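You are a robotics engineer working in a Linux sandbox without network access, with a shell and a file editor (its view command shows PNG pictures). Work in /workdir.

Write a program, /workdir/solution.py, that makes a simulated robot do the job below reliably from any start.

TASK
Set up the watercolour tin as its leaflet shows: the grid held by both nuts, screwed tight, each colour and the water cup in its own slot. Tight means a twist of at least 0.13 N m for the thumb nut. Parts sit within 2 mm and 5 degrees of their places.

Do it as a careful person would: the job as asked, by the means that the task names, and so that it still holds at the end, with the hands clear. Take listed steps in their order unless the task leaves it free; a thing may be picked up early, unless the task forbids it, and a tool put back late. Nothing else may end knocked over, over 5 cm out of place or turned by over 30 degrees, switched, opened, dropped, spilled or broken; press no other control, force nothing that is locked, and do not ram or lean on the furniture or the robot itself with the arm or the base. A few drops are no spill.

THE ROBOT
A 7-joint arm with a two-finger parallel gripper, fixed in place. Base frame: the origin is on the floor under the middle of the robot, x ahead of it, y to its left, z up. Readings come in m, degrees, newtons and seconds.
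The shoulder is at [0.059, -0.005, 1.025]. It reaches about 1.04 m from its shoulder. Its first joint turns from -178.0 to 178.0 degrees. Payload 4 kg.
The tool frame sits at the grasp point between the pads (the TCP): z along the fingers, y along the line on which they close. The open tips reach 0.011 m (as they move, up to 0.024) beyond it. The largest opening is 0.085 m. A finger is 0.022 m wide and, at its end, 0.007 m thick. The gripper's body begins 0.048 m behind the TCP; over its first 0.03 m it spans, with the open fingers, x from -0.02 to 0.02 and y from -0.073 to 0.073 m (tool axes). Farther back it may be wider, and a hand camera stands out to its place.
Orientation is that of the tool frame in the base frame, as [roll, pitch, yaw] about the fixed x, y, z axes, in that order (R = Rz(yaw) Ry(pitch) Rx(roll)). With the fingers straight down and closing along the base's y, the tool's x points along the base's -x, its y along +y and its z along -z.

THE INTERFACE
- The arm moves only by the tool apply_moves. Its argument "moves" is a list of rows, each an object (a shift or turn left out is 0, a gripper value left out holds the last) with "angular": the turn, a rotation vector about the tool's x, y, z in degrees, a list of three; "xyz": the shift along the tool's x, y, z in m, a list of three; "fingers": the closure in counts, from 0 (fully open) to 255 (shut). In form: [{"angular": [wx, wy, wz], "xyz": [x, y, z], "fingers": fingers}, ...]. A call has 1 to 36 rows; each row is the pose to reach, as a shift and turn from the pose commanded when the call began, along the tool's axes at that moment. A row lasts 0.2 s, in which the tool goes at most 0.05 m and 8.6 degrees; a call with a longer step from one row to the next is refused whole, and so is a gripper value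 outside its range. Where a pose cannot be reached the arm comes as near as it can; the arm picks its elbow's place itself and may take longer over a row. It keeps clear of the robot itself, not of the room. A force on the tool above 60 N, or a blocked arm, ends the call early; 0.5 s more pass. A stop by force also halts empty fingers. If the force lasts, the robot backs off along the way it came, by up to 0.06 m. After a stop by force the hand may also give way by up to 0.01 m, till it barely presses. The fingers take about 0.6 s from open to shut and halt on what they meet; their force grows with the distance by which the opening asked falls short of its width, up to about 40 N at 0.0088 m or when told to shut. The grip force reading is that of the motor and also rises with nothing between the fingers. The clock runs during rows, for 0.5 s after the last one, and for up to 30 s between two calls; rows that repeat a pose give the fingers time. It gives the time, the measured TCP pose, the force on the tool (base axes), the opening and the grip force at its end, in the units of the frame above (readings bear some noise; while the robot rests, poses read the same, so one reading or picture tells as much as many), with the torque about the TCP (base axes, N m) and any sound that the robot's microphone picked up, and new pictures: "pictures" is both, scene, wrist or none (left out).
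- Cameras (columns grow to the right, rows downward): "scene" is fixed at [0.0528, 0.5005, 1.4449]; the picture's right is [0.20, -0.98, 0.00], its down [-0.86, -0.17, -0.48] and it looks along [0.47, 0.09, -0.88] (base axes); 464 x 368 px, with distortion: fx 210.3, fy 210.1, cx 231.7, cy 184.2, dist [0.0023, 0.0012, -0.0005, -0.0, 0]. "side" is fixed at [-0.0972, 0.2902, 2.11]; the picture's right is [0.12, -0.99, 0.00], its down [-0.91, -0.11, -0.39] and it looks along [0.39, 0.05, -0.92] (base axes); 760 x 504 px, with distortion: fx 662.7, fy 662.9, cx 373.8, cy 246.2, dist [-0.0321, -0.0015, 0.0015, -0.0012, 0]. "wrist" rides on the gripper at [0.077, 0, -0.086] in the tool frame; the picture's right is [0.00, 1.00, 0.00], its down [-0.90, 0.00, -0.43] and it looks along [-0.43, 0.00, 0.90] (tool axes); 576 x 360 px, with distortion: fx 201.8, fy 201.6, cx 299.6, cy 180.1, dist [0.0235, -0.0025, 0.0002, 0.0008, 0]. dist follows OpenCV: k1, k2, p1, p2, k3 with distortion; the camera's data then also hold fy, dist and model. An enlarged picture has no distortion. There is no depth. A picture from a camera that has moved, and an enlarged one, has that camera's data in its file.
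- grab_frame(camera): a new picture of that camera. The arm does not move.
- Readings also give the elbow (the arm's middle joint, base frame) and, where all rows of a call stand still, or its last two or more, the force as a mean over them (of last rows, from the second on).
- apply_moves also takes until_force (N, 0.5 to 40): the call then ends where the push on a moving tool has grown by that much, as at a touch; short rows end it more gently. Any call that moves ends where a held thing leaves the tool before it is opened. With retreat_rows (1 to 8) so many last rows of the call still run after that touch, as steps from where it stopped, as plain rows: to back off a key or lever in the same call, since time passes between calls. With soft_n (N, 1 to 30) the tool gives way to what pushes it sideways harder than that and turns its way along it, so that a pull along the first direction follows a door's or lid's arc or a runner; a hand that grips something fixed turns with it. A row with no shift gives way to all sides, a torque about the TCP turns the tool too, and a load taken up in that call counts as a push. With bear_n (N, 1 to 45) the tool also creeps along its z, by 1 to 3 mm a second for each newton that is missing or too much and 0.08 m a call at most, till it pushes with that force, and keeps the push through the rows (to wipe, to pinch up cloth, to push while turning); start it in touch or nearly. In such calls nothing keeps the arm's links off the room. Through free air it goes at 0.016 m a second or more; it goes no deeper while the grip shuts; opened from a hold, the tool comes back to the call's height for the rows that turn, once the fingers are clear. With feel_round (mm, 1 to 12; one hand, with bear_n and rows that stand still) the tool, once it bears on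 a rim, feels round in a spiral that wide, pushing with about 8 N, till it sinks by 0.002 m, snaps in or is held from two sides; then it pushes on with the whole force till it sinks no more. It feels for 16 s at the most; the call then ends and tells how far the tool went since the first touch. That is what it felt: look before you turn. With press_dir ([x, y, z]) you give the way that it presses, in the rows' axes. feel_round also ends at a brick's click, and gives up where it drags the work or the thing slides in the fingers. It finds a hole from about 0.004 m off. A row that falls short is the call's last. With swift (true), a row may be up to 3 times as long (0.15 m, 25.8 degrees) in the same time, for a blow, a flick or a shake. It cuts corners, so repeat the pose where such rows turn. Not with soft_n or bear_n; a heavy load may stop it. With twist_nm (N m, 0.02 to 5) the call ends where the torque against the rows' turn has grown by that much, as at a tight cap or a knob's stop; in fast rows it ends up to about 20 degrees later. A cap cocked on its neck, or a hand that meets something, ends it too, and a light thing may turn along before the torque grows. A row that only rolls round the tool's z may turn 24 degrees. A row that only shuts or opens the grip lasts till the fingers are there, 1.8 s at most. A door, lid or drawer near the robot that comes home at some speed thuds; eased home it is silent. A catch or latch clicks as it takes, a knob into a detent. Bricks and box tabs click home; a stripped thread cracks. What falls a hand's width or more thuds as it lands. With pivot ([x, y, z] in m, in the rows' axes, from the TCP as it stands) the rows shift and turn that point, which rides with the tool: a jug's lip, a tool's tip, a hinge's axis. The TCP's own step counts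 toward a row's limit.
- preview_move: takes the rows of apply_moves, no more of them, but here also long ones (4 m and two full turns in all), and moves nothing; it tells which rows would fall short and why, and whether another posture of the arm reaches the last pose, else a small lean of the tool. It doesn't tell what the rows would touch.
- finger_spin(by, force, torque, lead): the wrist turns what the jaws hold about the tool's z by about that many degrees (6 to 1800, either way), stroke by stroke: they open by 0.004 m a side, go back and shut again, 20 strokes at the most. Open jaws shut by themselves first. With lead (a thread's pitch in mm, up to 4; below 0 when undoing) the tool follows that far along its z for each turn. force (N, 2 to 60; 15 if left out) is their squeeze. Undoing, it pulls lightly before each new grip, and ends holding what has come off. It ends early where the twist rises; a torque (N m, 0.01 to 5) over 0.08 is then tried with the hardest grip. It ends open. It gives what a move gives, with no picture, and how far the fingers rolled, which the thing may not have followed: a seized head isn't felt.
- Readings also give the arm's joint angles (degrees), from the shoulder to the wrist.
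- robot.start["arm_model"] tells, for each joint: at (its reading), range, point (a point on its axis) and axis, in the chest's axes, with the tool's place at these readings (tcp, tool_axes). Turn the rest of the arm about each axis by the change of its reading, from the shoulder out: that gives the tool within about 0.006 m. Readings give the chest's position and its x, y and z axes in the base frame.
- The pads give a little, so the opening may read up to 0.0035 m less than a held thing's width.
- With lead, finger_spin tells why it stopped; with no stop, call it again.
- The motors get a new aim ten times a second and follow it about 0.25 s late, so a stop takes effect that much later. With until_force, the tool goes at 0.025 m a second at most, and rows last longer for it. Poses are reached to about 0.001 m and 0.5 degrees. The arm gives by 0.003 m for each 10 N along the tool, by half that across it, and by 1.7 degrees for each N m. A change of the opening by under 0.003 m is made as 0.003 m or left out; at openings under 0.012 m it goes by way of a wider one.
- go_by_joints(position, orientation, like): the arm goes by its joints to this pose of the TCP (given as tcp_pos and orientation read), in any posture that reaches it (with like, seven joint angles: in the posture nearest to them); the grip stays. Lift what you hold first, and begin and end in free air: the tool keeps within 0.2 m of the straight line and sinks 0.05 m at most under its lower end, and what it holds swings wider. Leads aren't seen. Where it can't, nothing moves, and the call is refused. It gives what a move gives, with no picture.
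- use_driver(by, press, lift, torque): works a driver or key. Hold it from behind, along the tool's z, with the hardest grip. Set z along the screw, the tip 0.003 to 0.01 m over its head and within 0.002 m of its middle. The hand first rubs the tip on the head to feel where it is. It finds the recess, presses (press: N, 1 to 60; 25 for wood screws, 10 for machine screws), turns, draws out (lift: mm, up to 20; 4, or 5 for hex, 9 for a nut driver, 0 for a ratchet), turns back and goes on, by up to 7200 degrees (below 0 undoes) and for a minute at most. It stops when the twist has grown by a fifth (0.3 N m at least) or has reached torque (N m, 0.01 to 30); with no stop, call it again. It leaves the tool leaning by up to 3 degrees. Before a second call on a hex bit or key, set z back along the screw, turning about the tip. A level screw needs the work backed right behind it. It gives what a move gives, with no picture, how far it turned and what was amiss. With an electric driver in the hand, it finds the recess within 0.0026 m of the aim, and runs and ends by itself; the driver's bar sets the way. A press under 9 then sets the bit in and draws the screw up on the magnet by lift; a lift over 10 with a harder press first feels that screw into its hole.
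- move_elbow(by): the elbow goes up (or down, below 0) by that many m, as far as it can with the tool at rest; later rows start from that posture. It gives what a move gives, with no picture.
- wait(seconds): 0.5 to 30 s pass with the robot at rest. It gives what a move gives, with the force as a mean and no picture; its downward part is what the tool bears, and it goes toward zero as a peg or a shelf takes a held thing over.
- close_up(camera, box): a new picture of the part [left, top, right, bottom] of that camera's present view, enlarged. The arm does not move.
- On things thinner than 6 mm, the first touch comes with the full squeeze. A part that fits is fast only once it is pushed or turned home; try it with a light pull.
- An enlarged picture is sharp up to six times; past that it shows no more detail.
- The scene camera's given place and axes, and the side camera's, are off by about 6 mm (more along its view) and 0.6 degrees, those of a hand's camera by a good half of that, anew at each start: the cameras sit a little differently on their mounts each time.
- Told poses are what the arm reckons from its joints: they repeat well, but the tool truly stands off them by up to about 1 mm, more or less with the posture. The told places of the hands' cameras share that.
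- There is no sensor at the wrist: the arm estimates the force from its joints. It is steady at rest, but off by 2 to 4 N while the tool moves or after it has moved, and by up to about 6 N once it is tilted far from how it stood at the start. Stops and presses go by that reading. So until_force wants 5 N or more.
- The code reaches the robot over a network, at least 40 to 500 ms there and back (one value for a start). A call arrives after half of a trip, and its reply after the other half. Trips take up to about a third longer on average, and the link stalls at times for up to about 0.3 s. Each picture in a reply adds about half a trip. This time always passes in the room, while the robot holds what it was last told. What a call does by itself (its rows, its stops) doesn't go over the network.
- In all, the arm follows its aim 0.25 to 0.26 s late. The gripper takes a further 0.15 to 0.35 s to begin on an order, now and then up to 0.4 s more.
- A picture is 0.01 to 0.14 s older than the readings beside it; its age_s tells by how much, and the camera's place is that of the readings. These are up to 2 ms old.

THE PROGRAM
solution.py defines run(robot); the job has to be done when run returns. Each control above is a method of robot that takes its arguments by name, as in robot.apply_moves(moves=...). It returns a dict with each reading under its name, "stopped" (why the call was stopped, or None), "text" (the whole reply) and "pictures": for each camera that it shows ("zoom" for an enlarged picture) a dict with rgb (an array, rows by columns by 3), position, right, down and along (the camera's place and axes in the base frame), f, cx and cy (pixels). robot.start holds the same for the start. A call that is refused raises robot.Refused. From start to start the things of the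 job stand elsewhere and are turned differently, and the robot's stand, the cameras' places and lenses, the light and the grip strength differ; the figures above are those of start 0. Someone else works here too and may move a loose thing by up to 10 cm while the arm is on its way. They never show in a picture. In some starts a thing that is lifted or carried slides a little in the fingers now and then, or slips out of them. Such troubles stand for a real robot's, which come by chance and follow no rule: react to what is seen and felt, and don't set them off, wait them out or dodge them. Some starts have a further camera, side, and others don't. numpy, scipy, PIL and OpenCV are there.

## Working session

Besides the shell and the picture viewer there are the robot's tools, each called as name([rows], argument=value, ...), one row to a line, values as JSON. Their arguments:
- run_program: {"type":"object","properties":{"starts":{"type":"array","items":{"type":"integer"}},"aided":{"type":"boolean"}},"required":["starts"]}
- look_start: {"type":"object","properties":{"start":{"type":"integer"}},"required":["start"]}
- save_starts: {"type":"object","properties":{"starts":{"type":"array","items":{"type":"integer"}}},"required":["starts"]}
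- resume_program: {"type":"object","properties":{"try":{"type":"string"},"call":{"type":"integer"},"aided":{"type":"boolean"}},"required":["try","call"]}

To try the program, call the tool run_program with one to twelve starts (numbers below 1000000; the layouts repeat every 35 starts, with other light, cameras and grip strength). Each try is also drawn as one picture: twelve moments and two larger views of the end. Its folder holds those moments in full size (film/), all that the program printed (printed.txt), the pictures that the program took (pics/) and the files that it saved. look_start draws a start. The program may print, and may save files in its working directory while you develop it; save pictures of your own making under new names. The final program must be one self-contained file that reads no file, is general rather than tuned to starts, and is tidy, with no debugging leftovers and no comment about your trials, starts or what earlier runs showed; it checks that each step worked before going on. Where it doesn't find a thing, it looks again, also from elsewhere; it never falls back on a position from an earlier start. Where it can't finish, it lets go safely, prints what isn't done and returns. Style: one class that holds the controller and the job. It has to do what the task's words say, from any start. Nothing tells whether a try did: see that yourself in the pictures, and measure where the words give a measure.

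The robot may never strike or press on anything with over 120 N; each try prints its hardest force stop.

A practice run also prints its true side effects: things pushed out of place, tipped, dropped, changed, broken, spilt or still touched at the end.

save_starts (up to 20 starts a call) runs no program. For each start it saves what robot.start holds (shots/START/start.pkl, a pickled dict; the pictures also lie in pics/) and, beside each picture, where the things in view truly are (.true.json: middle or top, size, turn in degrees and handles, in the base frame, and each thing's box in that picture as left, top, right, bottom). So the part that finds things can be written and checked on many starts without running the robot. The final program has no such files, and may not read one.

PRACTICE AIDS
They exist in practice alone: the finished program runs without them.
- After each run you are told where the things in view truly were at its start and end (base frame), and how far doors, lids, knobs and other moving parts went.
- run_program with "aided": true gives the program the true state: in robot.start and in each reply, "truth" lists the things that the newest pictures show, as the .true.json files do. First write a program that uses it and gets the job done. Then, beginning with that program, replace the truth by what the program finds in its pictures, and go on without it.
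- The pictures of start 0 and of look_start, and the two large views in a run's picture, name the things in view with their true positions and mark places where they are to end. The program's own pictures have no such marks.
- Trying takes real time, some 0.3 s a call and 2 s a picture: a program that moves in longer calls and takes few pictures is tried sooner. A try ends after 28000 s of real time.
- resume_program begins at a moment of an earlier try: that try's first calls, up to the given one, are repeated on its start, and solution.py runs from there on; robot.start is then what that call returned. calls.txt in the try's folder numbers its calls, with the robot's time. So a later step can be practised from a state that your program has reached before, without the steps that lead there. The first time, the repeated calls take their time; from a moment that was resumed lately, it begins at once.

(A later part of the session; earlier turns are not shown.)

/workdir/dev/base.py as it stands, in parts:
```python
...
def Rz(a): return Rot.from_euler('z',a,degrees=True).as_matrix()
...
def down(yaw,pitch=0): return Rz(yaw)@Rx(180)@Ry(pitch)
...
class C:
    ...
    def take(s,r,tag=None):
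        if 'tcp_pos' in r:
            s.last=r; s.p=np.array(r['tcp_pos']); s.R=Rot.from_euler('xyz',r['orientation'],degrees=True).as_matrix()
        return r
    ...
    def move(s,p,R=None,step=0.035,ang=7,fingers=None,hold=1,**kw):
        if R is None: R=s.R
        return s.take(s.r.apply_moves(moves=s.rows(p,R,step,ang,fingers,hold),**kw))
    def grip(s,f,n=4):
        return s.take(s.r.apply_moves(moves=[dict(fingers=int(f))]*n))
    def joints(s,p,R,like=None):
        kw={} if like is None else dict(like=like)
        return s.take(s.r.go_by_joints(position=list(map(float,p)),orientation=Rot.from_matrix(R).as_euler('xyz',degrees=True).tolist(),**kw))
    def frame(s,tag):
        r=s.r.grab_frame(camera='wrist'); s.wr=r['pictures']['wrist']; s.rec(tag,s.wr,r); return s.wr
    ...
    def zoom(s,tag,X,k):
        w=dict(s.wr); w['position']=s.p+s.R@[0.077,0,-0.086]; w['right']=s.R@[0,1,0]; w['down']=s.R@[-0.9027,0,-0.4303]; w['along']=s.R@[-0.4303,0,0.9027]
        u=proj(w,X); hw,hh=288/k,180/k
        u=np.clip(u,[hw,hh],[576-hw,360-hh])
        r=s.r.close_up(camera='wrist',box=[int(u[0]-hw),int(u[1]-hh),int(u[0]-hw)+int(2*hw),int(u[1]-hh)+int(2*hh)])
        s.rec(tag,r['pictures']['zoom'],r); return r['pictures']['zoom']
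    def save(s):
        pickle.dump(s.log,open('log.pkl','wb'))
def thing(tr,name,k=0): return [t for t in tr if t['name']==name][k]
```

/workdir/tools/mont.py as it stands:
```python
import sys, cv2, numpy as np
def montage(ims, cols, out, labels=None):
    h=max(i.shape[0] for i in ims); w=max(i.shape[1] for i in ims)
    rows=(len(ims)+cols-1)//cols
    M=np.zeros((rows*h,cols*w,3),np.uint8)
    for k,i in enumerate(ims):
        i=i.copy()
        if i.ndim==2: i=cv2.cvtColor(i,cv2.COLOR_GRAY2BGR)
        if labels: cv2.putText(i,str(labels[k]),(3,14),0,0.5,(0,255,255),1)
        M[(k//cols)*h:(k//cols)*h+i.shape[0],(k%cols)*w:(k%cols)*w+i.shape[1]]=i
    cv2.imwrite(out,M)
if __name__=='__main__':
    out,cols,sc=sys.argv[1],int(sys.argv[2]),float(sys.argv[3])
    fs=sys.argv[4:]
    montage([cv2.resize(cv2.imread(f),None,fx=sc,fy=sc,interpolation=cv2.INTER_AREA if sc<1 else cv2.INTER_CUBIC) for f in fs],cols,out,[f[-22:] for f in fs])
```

```bash
cd /workdir; head -24 runs/006_start0/printed.txt | cut -c1-220; ls runs/006_start0 runs/006_start0/pics/*.png | tr '\n' ' ' | sed 's/runs.006_start0.pics.//g'; cd runs/006_start0/pics; python3 ../../../tools/mont.py ../../../view/m1.png 3 1 $(ls *.png | sed -n '4,6p;7,9p;16,18p'); python3 ../../../tools/mont.py ../../../view/m2.png 3 1 $(ls *.png | sed -n '28,33p;34p;38p;41p')
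```

```text
/workdir/runs/006_start0 ['.link', 'solution.py', 'printed.txt', 'pics'] True
j 8.2 [0.3798, 0.446, 0.98] [180.0, 0.3, 45.2] F [1.4, -1.3, -0.1] T [0.29, 0.17, 0.1] gap 0.0852 0.0 q [57.9, 35.6, 7.0, 68.8, -4.2, 76.1, -6.0] None
time_s: 8.2
tcp_pos: [0.3798, 0.446, 0.98]
orientation: [180.0, 0.3, 45.2]
ft_force: [1.4, -1.3, -0.1]
wrist_torque: [0.29, 0.17, 0.1]
finger_gap: 0.0852
gripper_force: 0.0
joint angles: [57.9, 35.6, 7.0, 68.8, -4.2, 76.1, -6.0]
elbow: [0.1948, 0.2051, 1.367]
chest position: [-0.0001, 0.0, 1.0247]
chest axes: [[1.0, 0.0, 0.0], [0.0, 1.0, 0.0], [0.0, 0.0, 1.0]]
grid 11.7 [0.1894, 0.6748, 0.9005] [179.9, -0.3, 44.9] F [1.1, -0.2, -0.3] T [0.09, 0.16, -0.06] gap 0.0852 0.1 q [80.9, 61.9, 7.7, 30.4, -6.5, 87.7, -32.2] None
grid 13.5 [0.1871, 0.6733, 0.8996] [-179.8, 0.1, 44.9] F [1.4, 0.0, 0.7] T [0.06, 0.35, 0.01] gap 0.0852 0.1 q [80.9, 61.8, 7.5, 30.9, -6.8, 87.6, -32.2] None
grid 16.5 [0.1867, 0.7021, 0.8987] [-179.7, -0.1, 6.9] F [-0.5, 0.2, 0.0] T [-0.12, -0.09, -0.03] gap 0.0852 0.1 q [79.9, 74.4, 12.6, 2.3, -12.5, 103.0, -72.5] None
grid 17.8 [0.1864, 0.7031, 0.8988] [-179.5, -0.1, 3.1] F [0.0, -1.3, 1.0] T [0.22, -0.02, -0.02] gap 0.0852 0.0 q [79.9, 74.6, 12.6, 1.7, -12.5, 103.3, -76.4] None
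grid 23.3 [0.2593, 0.6742, 0.9007] [179.9, -0.2, 135.1] F [0.1, -1.4, -0.2] T [0.31, 0.04, -0.06] gap 0.0852 0.1 q [73.8, 67.4, 3.1, 18.2, -3.0, 94.3, 62.3] None
grid 24.4 [0.258, 0.6739, 0.8996] [180.0, -0.2, 135.1] F [0.2, -0.9, -0.4] T [0.26, 0.03, -0.05] gap 0.0852 0.0 q [73.9, 67.2, 3.1, 18.9, -3.0, 93.8, 62.2] None
grid 28.8 [0.1876, 0.6733, 0.8391] [179.5, 0.1, 44.9] F [-0.3, -0.7, 1.3] T [0.2, -0.06, 0.08] gap 0.0852 0.0 q [83.2, 64.1, 14.1, 37.3, -12.5, 79.8, -29.8] None
grid 29.9 [0.188, 0.6736, 0.8408] [180.0, -0.3, 44.9] F [-0.3, -0.5, 0.2] T [0.19, -0.06, -0.07] gap 0.0852 0.1 q [83.2, 63.5, 14.0, 38.4, -12.5, 78.9, -29.5] None
tin 33.5 [0.395, 0.4612, 0.8878] [-180.0, 0.2, 45.1] F [0.1, 0.1, 1.3] T [-0.05, -0.03, -0.03] gap 0.0852 0.1 q [61.9, 43.3, 15.3, 72.8, -11.5, 65.5, -0.7] None
tin 34.6 [0.395, 0.461, 0.8897] [-180.0, 0.2, 45.1] F [0.1, -0.7, 0.4] T [0.1, -0.05, 0.03] gap 0.0852 0.0 q [61.9, 43.2, 15.3, 72.7, -11.5, 65.8, -0.7] None
tin 39.0 [0.3944, 0.5311, 0.889] [-179.8, 0.0, -45.0] F [-0.7, -0.8, 1.1] T [0.2, -0.05, -0.02] gap 0.0852 0.1 q [72.1, 53.4, 35.4, 57.2, -28.6, 76.7, -87.0] None
000_scene.png 000_side.png 000_wrist.png 006_wrist.png 007_zoom.png 008_zoom.png 011_wrist.png 012_zoom.png 013_zoom.png 017_wrist.png 018_zoom.png 019_zoom.png 023_wrist.png 024_zoom.png 025_zoom.png 029_wrist.png 030_zoom.png 031_zoom.png 035_wrist.png 036_zoom.png 037_zoom.png 041_wrist.png 042_zoom.png 043_zoom.png 047_wrist.png 048_zoom.png 049_zoom.png 054_zoom.png 059_zoom.png 064_zoom.png 069_zoom.png 074_zoom.png 079_zoom.png 082_wrist.png 085_wrist.png 087_wrist.png 089_wrist.png 092_wrist.png 094_wrist.png 096_wrist.png 097_zoom.png  runs/006_start0: calls.txt film film.png log.pkl pics printed.txt solution.py 
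```

View /workdir/view/m1.png

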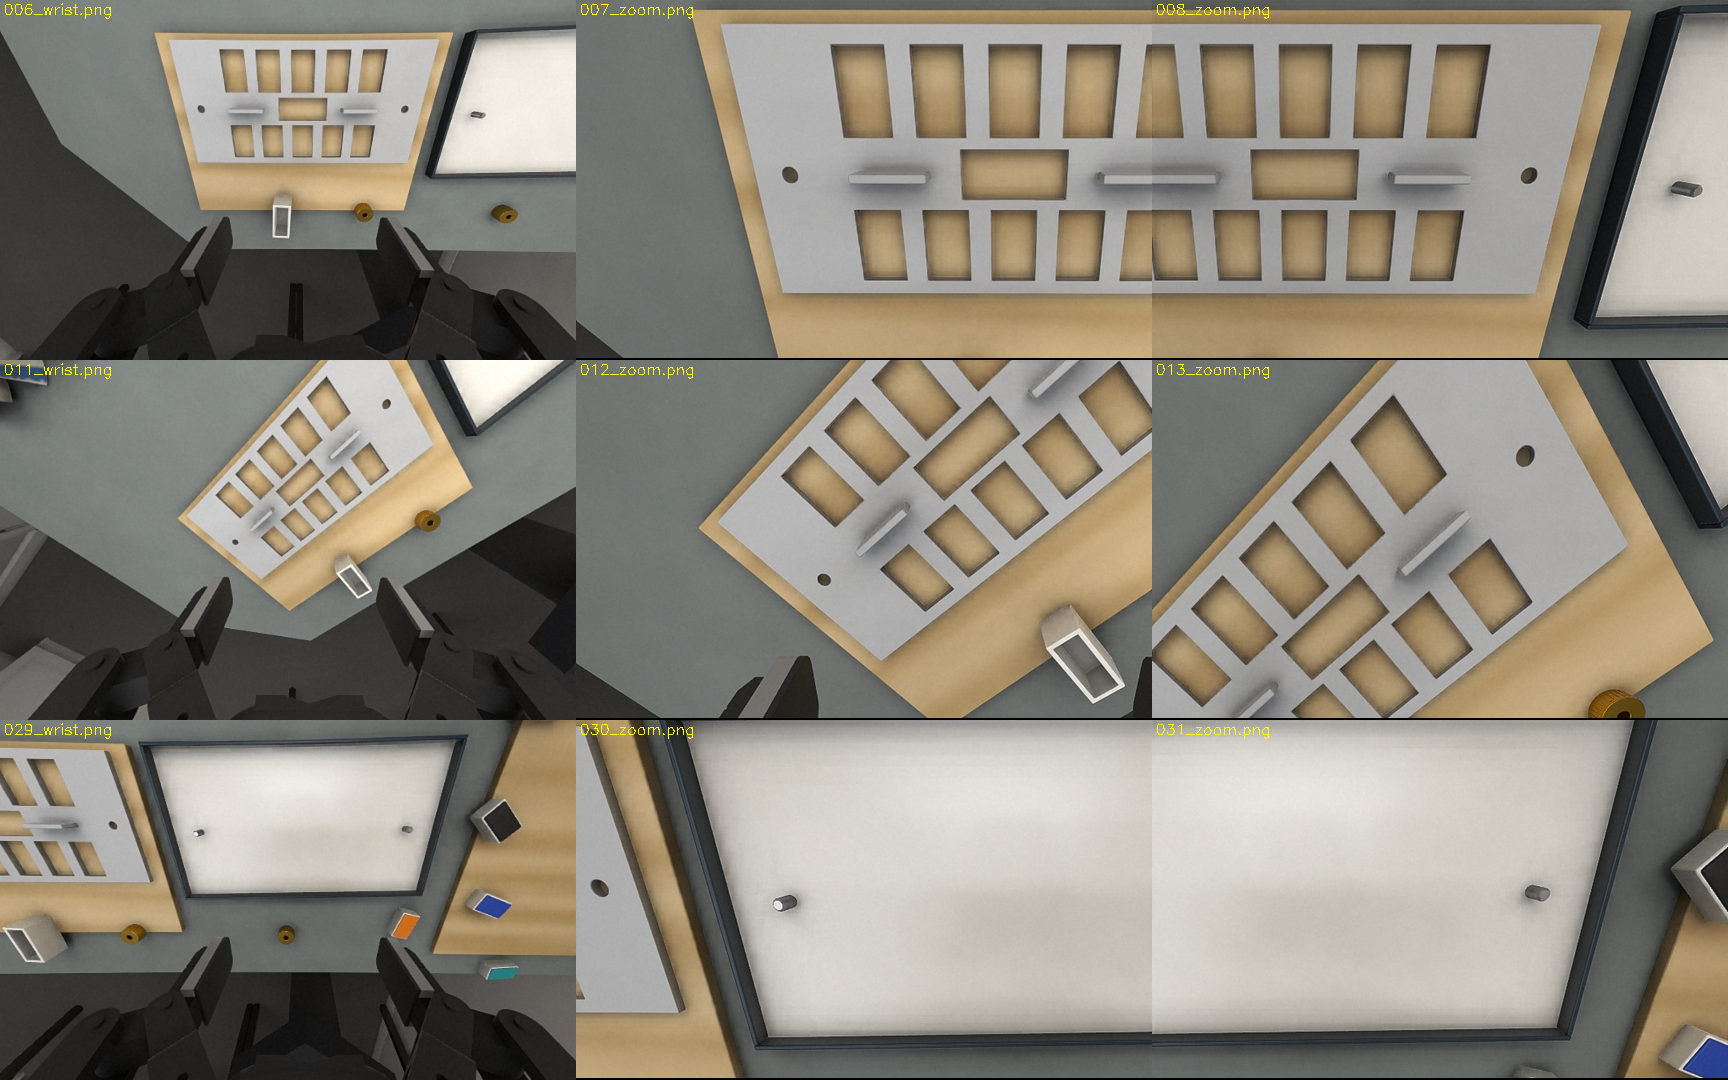

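View /workdir/view/m2.png

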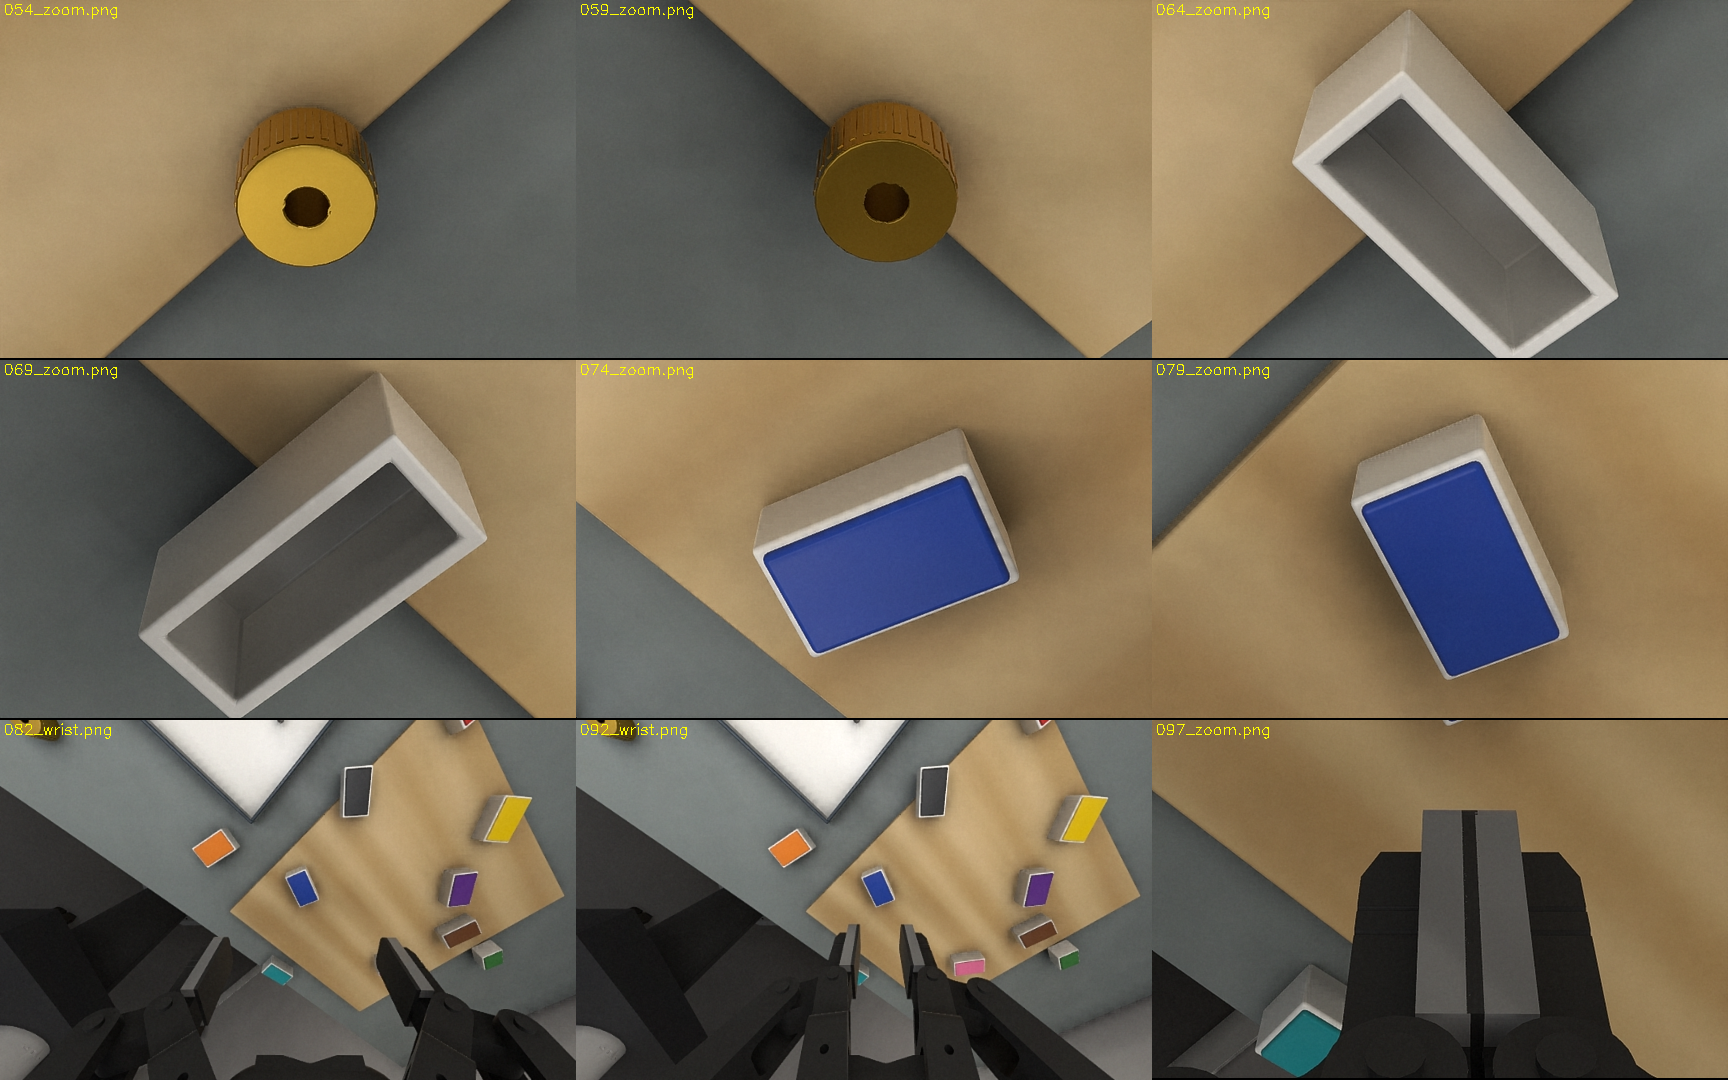

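```bash
cd /workdir; cat > tools/rect.py <<'E'
import pickle, numpy as np, cv2, sys
sys.path.insert(0,'dev')
from base import *
L=pickle.load(open('runs/006_start0/log.pkl','rb'))
def ortho(pic,c,yaw,z,w,h,s):
    xs=(np.arange(int(w*s))+.5)/s-w/2; ys=h/2-(np.arange(int(h*s))+.5)/s
    X,Y=np.meshgrid(xs,ys); P=np.stack([X,Y,0*X],-1)@Rz(yaw).T+[c[0],c[1],z]
    d=P-pic['position']; zz=d@pic['along']; u=pic['cx']+pic['f']*(d@pic['right'])/zz; v=pic['cy']+pic['f']*(d@pic['down'])/zz
    return cv2.remap(pic['rgb'][...,::-1].copy(),u.astype('f4'),v.astype('f4'),cv2.INTER_CUBIC)
for i,l in enumerate(L): print(i,l['tag'],l['pic']['rgb'].shape,l['pic']['f'],l['pic']['cx'],l['pic']['cy'],l['pic']['age_s'], np.round(l['R'].T@(l['pic']['position']-l['p']),4))
ims=[ortho(L[i]['pic'],(0.223,0.709),-45,0.753,0.28,0.14,5000) for i in (1,2,10)]
for im in ims:
    for x in range(-140,141,10): cv2.line(im,(int((x+140)*5),0),(int((x+140)*5),8 if x%50 else 20),(0,0,255))
    for y in range(-70,71,10): cv2.line(im,(0,int((y+70)*5)),(8 if y%50 else 20,int((y+70)*5)),(0,0,255))
cv2.imwrite('view/m1.png',np.vstack([np.maximum(ims[0]*(np.arange(1400)<700)[None,:,None],ims[1]*(np.arange(1400)>=700)[None,:,None]).astype('u1'),ims[2]]))
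E
python3 tools/rect.py | sed -n '1,3p;25,40p'
```

```text
0 grid (360, 576, 3) 201.8 299.6 180.1 0.042 [ 0.0773 -0.0006 -0.0862]
1 grid (358, 576, 3) 448.6 431.5 331.8 0.045 [ 0.0774 -0.0005 -0.0863]
2 grid (358, 576, 3) 448.6 145.8 331.8 0.024 [ 0.0774 -0.0005 -0.0863]
24 thumb nut (358, 576, 3) 1005.4 293.6 139.8 0.036 [ 0.0771 -0.0009 -0.0865]
25 thumb nut (358, 576, 3) 1005.4 288.5 139.8 0.022 [ 0.0774  0.0003 -0.0863]
26 water cup (358, 576, 3) 1004.2 293.5 144.9 0.019 [ 0.0773 -0.0009 -0.086 ]
27 water cup (358, 576, 3) 1004.2 288.5 144.9 0.033 [ 0.0777  0.0005 -0.0861]
28 blue paint pan (358, 576, 3) 1005.4 288.5 139.8 0.025 [ 0.0769 -0.0005 -0.086 ]
29 blue paint pan (358, 576, 3) 1005.4 293.6 139.8 0.045 [ 0.0778 -0.0001 -0.0864]
30 f0 (360, 576, 3) 201.8 299.6 180.1 0.025 [ 0.0775  0.0003 -0.0863]
31 f60 (360, 576, 3) 201.8 299.6 180.1 0.042 [ 0.0775  0.0003 -0.0863]
32 f120 (360, 576, 3) 201.8 299.6 180.1 0.028 [ 0.0775  0.0004 -0.0863]
33 f150 (360, 576, 3) 201.8 299.6 180.1 0.036 [ 0.0775  0.0004 -0.0863]
34 f180 (360, 576, 3) 201.8 299.6 180.1 0.032 [ 0.0775  0.0003 -0.0863]
35 f220 (360, 576, 3) 201.8 299.6 180.1 0.045 [ 0.0775  0.0004 -0.0863]
36 f255 (360, 576, 3) 201.8 299.6 180.1 0.042 [ 0.0775  0.0003 -0.0863]
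37 tips (358, 576, 3) 1007.6 293.6 -29.6 0.021 [ 0.0775  0.0003 -0.0863]
```

View /workdir/view/m1.png

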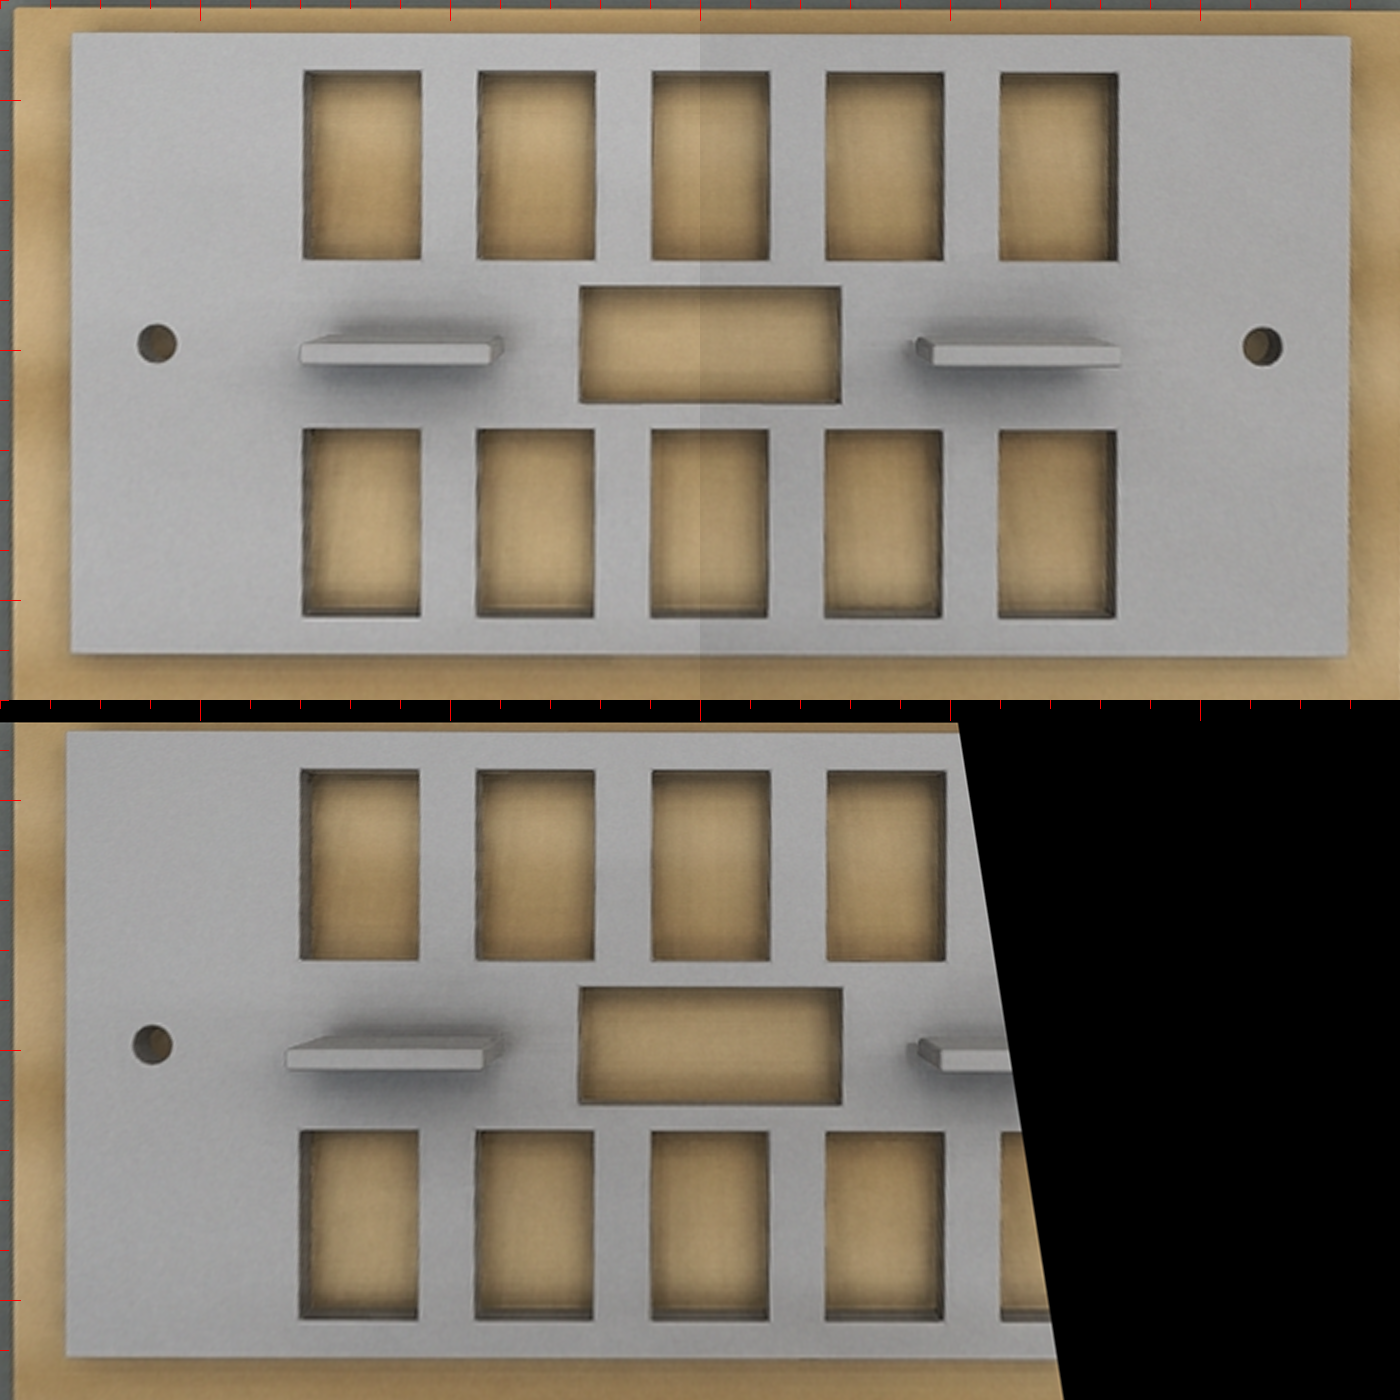

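```bash
cd /workdir; cat > dev/e2.py <<'E'
import time
def run(robot):
    c=C(robot); tr=robot.start['truth']
    T=np.array(thing(tr,'studio paint tin')['centre'])
    t0=time.time()
    c.joints([T[0]-0.05,T[1]-0.05,0.98],down(-45),like=[45,25,0,85,0,70,-90])
    P=np.array([T[0],T[1],0.80]); R=down(-45)
    c.move(P,R,fingers=150)
    out=open('o.txt','w')
    def rep(tag,P):
        e=Rot.from_matrix(c.R@R.T).as_rotvec(degrees=True)
        print(tag,c.last['time_s'],np.round((c.p-P)*1000,1),np.round(e,1),c.last['ft_force'],c.last['stopped'],file=out)
    rep('arr',P)
    for k in range(2):
        c.take(robot.wait(seconds=1)); rep('wait',P)
    for k in range(4):
        c.move(P,R); rep('corr',P)
    def rel(d,n=1,hold=1,**kw):
        d=R.T@np.array(d)/1000
        c.take(robot.apply_moves(moves=[dict(xyz=(d*min(k+1,n)/n).tolist()) for k in range(n+hold)],**kw))
    P0=c.p.copy(); Q=P0.copy()
    for d in [(0,0,0),(0,0,0),(.3,0,0),(.3,0,0),(.3,0,0),(.3,0,0),(-.3,0,0),(-.3,0,0),(-.3,0,0),(-.3,0,0),(0,1,0),(0,1,0),(0,-1,0),(0,-1,0),(0,0,-2),(0,0,-2),(0,0,-2),(0,0,-2),(0,0,8),(0,0,-8),(0,0,8),(0,0,-8),(0,0,8)]:
        rel(d,n=max(1,int(abs(d[2])/2))); Q=Q+np.array(d)/1000; rep(str(d),Q)
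    for k in range(3):
        rel((0,0,-8),n=4,until_force=6); Q[2]-=0.008; rep('uf down',Q)
        c.take(robot.wait(seconds=1)); rep('wait',Q)
        rel((0,0,8),n=2); Q[2]+=0.008; rep('up',Q)
    print('real',time.time()-t0,c.last['time_s'],file=out)
    t0=time.time(); w=c.frame('a'); print('pic',time.time()-t0, c.R.T@(w['position']-c.p),file=out)
    t0=time.time(); w=c.zoom('a',c.p,4); print('zoom',time.time()-t0, c.R.T@(w['position']-c.p),file=out)
    t0=time.time(); robot.wait(seconds=20); print('wait20',time.time()-t0,file=out)
    # touch the table in front of the tin
    X=T+Rz(-45)@[-0.08,-0.115,0]
    c.move([X[0],X[1],0.80],down(-45))
    for f in (255,150,60,0):
        c.move([X[0],X[1],0.775],down(-45),fingers=f); c.grip(f); c.frame('f%d'%f)
        c.move([X[0],X[1],0.745],step=0.002,until_force=6); print(f,c.last['text'].replace('\n',' | '),file=out)
        c.take(robot.wait(seconds=1));  print(c.last['tcp_pos'],c.last['ft_force'],file=out)
        for k in range(3):
            rel((0,0,0.7)); print(c.last['tcp_pos'],c.last['ft_force'],file=out)
    c.move(c.p+[0,0,0.05])
    c.save()
E
cat dev/base.py dev/e2.py > solution.py
```

```text
(no output)
```

run_program(starts=[6], aided=true)

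```text
start 6: the program ran to its end; ended at 116 s after 77 calls; force stops 0; side effects: none; picture: runs/007_start6/film.png
truly, at the start (base frame, m): studio paint tin middle [0.404, 0.382, 0.749], turned -45.0 degrees; pan grid middle [0.187, 0.603, 0.76], turned -45.0 degrees; water cup middle [0.051, 0.5, 0.751], turned 164.0 degrees; yellow paint pan middle [0.525, 0.233, 0.757], turned -131.0 degrees; orange paint pan middle [0.377, 0.212, 0.748], turned 43.0 degrees; red paint pan middle [0.591, 0.362, 0.748], turned -43.0 degrees; pink paint pan middle [0.399, 0.11, 0.748], turned 51.0 degrees; purple paint pan middle [0.216, 0.304, 0.748], turned 45.0 degrees; blue paint pan middle [0.692, 0.168, 0.757], turned 50.0 degrees; teal paint pan middle [0.552, 0.018, 0.757], turned 126.0 degrees; green paint pan middle [0.635, -0.081, 0.748], turned 6.0 degrees; brown paint pan middle [0.665, 0.126, 0.757], turned -53.0 degrees; black paint pan middle [0.728, 0.197, 0.757], turned 33.0 degrees; thumb nut middle [0.159, 0.363, 0.747], turned -107.0 degrees; thumb nut middle [0.234, 0.351, 0.747], turned 6.0 degrees
truly, at the end (base frame, m): studio paint tin middle [0.404, 0.382, 0.749], turned -45.0 degrees; pan grid middle [0.187, 0.603, 0.76], turned -45.0 degrees; water cup middle [0.051, 0.5, 0.751], turned 164.0 degrees; yellow paint pan middle [0.525, 0.233, 0.757], turned -131.0 degrees; orange paint pan middle [0.377, 0.212, 0.748], turned 43.0 degrees; red paint pan middle [0.591, 0.362, 0.748], turned -43.0 degrees; pink paint pan middle [0.399, 0.11, 0.748], turned 51.0 degrees; purple paint pan middle [0.216, 0.304, 0.748], turned 45.0 degrees; blue paint pan middle [0.692, 0.168, 0.757], turned 50.0 degrees; teal paint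 pan middle [0.552, 0.018, 0.757], turned 126.0 degrees; green paint pan middle [0.635, -0.081, 0.748], turned 6.0 degrees; brown paint pan middle [0.665, 0.126, 0.757], turned -53.0 degrees; black paint pan middle [0.728, 0.197, 0.757], turned 33.0 degrees; thumb nut middle [0.159, 0.363, 0.747], turned -107.0 degrees; thumb nut middle [0.229, 0.352, 0.747], turned 0.0 degrees; grid board middle [0.164, 0.58, 0.744], turned -45.0 degrees
```

```bash
cd /workdir; cat runs/007_start6/o.txt | cut -c1-400
```

```text
arr 5.8 [-0.1  0.4 -0.5] [ 0.1 -0.  -0. ] [0.2, -1.0, 0.3] None
wait 7.4 [-0.5  0.6 -0.3] [ 0.2 -0.1 -0. ] [0.0, -1.0, 0.4] None
wait 9.0 [-0.5  0.6 -0.3] [ 0.2 -0.1 -0. ] [0.1, -1.1, 0.4] None
corr 10.0 [-0.1 -0.5  0. ] [0.2 0.5 0. ] [-0.2, -0.7, 0.6] None
corr 11.0 [0.3 0.7 0.4] [-0.4 -0.1 -0. ] [0.0, -0.5, -0.1] None
corr 12.1 [-0.3 -0.8 -0.4] [ 0.2 -0.1 -0. ] [-0.2, -1.1, -0.2] None
corr 13.1 [-0.1  0.1 -0.2] [ 0.2 -0.1 -0. ] [-0.4, -1.2, 0.0] None
(0, 0, 0) 14.1 [0.1 0.  0.1] [ 0.2 -0.1 -0. ] [-0.4, -1.2, 0.0] None
(0, 0, 0) 15.1 [0.  0.  0.1] [ 0.2 -0.1 -0. ] [-0.4, -1.2, 0.0] None
(0.3, 0, 0) 16.1 [-0.2  0.   0.1] [ 0.2 -0.1 -0. ] [-0.4, -1.2, 0.0] None
(0.3, 0, 0) 17.1 [ 0.7 -0.1  0.2] [ 0.2 -0.1 -0. ] [-0.3, -1.0, 0.0] None
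(0.3, 0, 0) 18.1 [ 0.2 -0.1  0.2] [ 0.2 -0.1 -0. ] [-0.3, -1.0, 0.1] None
(0.3, 0, 0) 19.1 [-0.  -0.1  0.2] [ 0.2 -0.1 -0. ] [-0.3, -1.0, 0.0] None
(-0.3, 0, 0) 20.1 [0.2 0.  0.2] [ 0.2 -0.1 -0. ] [-0.3, -1.0, 0.0] None
(-0.3, 0, 0) 21.1 [ 0.6 -0.1  0.2] [ 0.2 -0.1 -0. ] [-0.4, -1.0, 0.0] None
(-0.3, 0, 0) 22.2 [-0.4  0.2 -0.2] [ 0.2 -0.1 -0. ] [-0.6, -0.4, 0.0] None
(-0.3, 0, 0) 23.2 [ 0.1  0.2 -0.1] [ 0.2 -0.1 -0. ] [-0.6, -0.5, 0.0] None
(0, 1, 0) 24.2 [0.1 0.2 0. ] [ 0.2 -0.1 -0. ] [-0.3, -0.8, 0.2] None
(0, 1, 0) 25.2 [0.1 0.  0.1] [ 0.2 -0.1 -0. ] [0.2, -1.1, 0.1] None
(0, -1, 0) 26.2 [ 0.1 -0.1 -0.2] [ 0.2 -0.1 -0. ] [-0.1, -0.7, 0.5] None
(0, -1, 0) 27.2 [0.3 0.  0. ] [ 0.2 -0.1 -0. ] [0.0, -0.4, 0.3] None
(0, 0, -2) 28.2 [0. 0. 0.] [ 0.2 -0.1 -0. ] [-0.5, 0.0, 0.4] None
(0, 0, -2) 29.3 [-0.1 -0.2 -0.1] [ 0.2 -0.1 -0. ] [-0.7, 0.1, 0.3] None
(0, 0, -2) 30.3 [ 0.1  0.2 -0.4] [ 0.1 -0.  -0. ] [-1.0, 0.1, 0.4] None
(0, 0, -2) 31.3 [ 0.4  0.1 -0.3] [ 0.1 -0.  -0. ] [0.0, -0.2, 0.5] None
(0, 0, 8) 32.9 [0.5 0.3 0. ] [ 0.2 -0.1 -0. ] [-0.3, -0.3, -1.1] None
(0, 0, -8) 34.5 [ 0.6  0.3 -0.1] [ 0.1 -0.  -0. ] [0.9, -0.2, -0.5] None
(0, 0, 8) 36.1 [ 0.5  0.1 -0.1] [ 0.2 -0.1 -0. ] [0.8, -0.4, -1.0] None
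(0, 0, -8) 37.7 [0.1 0.1 0.4] [ 0.1 -0.  -0. ] [-0.4, -1.0, -0.8] None
(0, 0, 8) 39.3 [ 0.1 -0.1  0.2] [ 0.2 -0.1 -0. ] [0.0, -1.1, -1.0] None
uf down 41.0 [0.3 0.1 0. ] [ 0.1 -0.  -0. ] [0.4, -0.9, -0.5] None
wait 42.6 [0.4 0.2 0.2] [ 0.2 -0.1 -0. ] [0.5, -0.9, -0.5] None
up 43.8 [ 0.2  0.  -0.2] [ 0.2 -0.1 -0. ] [0.5, -0.8, -0.5] None
uf down 45.4 [ 0.4  0.1 -0.3] [ 0.1 -0.  -0. ] [0.7, -0.3, 1.0] None
wait 47.0 [ 0.5  0.2 -0.2] [ 0.2 -0.1 -0. ] [0.7, -0.2, 1.0] None
up 48.2 [0.3 0.  0.1] [ 0.2 -0.1 -0. ] [0.5, -0.5, 0.4] None
uf down 49.9 [ 0.3  0.1 -0.1] [ 0.1 -0.  -0. ] [0.7, 0.2, 0.4] None
wait 51.5 [0.4 0.1 0.1] [ 0.2 -0.1 -0. ] [0.8, 0.2, 0.4] None
up 52.7 [0.1 0.1 0.4] [ 0.2 -0.1 -0. ] [1.2, -0.7, -0.4] None
real 41.4117591381073 52.7
pic 0.9894428253173828 [ 0.07727833 -0.00065352 -0.08593325]
zoom 0.8624527454376221 [ 0.07727833 -0.00065352 -0.08593325]
wait20 12.105851173400879
255 time_s: 80.5 | tcp_pos: [0.2662, 0.3579, 0.7638] | orientation: [179.8, 0.0, -45.0] | ft_force: [-1.0, -0.8, 0.3] | wrist_torque: [0.21, -0.15, -0.19] | finger_gap: 0.0 | gripper_force: 24.0 | joint angles: [59.6, 39.2, -0.3, 112.7, 0.2, 28.2, -105.0] | elbow: [0.199, 0.227, 1.351] | joints allow a turn about the tool's z of: [130.0, -340.0] | chest position: [0.0, -0.0001, 1.0248] | chest axe
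[0.2662, 0.3578, 0.7639] [-1.1, -0.8, -0.3]
[0.2665, 0.3578, 0.7649] [-0.9, -0.7, -0.4]
[0.2664, 0.3577, 0.7647] [-0.9, -0.8, -0.4]
[0.2665, 0.3579, 0.7659] [-0.8, -0.2, -0.9]
150 time_s: 90.0 | tcp_pos: [0.2663, 0.3571, 0.7631] | orientation: [179.8, 0.0, -45.0] | ft_force: [-0.7, -1.2, 1.3] | wrist_torque: [0.1, -0.16, -0.01] | finger_gap: 0.0348 | gripper_force: 0.2 | joint angles: [59.6, 39.3, -0.2, 112.9, 0.0, 28.0, -104.8] | elbow: [0.1989, 0.227, 1.3509] | joints allow a turn about the tool's z of: [130.0, -340.0] | chest position: [0.0, -0.0001, 1.0248] | chest 
[0.2664, 0.3572, 0.7631] [-0.6, -0.9, 1.0]
[0.2663, 0.3571, 0.7643] [-0.8, -0.8, 0.6]
[0.2662, 0.357, 0.7641] [-0.7, -0.7, 0.6]
[0.2662, 0.3572, 0.7653] [-0.8, -1.0, 0.3]
60 time_s: 99.8 | tcp_pos: [0.2658, 0.3574, 0.7669] | orientation: [-179.7, -0.3, -44.9] | ft_force: [-0.8, -1.1, 1.6] | wrist_torque: [0.21, 0.11, -0.15] | finger_gap: 0.0648 | gripper_force: 0.0 | joint angles: [60.5, 38.7, 0.5, 113.2, 0.1, 27.9, -105.1] | elbow: [0.1939, 0.2261, 1.3529] | joints allow a turn about the tool's z of: [130.0, -340.0] | chest position: [0.0, -0.0001, 1.0248] | chest
[0.2661, 0.3575, 0.7669] [-1.1, -0.8, 1.6]
[0.2664, 0.3574, 0.7668] [0.8, -0.8, 0.1]
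[0.2664, 0.3575, 0.7678] [0.7, 0.0, 0.0]
[0.2664, 0.3574, 0.7677] [0.7, 0.0, 0.0]
0 time_s: 110.2 | tcp_pos: [0.266, 0.3572, 0.7634] | orientation: [-179.4, 0.1, -45.0] | ft_force: [0.0, -0.2, 1.4] | wrist_torque: [0.16, -0.22, -0.07] | finger_gap: 0.0853 | gripper_force: 0.6 | joint angles: [60.2, 38.9, 0.4, 113.6, -0.3, 26.8, -104.6] | elbow: [0.1962, 0.227, 1.3519] | joints allow a turn about the tool's z of: [130.0, -340.0] | chest position: [0.0, -0.0001, 1.0248] | chest a
[0.2661, 0.3571, 0.7638] [-0.4, 0.7, 2.5]
[0.2662, 0.3571, 0.7648] [-0.9, -1.0, 2.3]
[0.2661, 0.357, 0.7653] [-0.9, -1.0, 1.2]
[0.2661, 0.3572, 0.7653] [-0.5, -0.7, 0.0]
```

```bash
cd /workdir; grep -a "^150" runs/007_start6/o.txt | cut -c330-; python3 - <<'E'
import pickle
L=pickle.load(open('/workdir/runs/007_start6/log.pkl','rb'))
print(L[-1]['last'].keys()); print(L[-1]['truth'][:2])
E
python3 tools/mont.py view/m1.png 2 1.3 runs/007_start6/pics/0[5-9]*wrist.png
```

```text
z of: [130.0, -340.0] | chest position: [0.0, -0.0001, 1.0248] | chest axes: [[1.0, 0.0, 0.0], [0.0, 1.0, 0.0], [0.0, 0.0, 1.0]] | stopped in row 8: the force on the tool changed by as much as was asked; the commanded pose now lies on the row's line, as far along as the tool got
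dict_keys(['stopped', 'text', 'time_s', 'tcp_pos', 'orientation', 'ft_force', 'mean force', 'wrist_torque', 'finger_gap', 'gripper_force', 'joint angles', 'elbow', "joints allow a turn about the tool's z of", 'chest position', 'chest axes', 'truth'])
[{'name': 'studio paint tin', 'centre': [0.404, 0.382, 0.749], 'size': [0.28, 0.15, 0.018], 'yaw': -45.0, 'tilt': 0, 'foot_top_z': [0.74, 0.758]}, {'name': 'pan grid', 'centre': [0.187, 0.603, 0.76], 'size': [0.25, 0.122, 0.022], 'yaw': -45.0, 'tilt': 0, 'foot_top_z': [0.749, 0.771]}]
```

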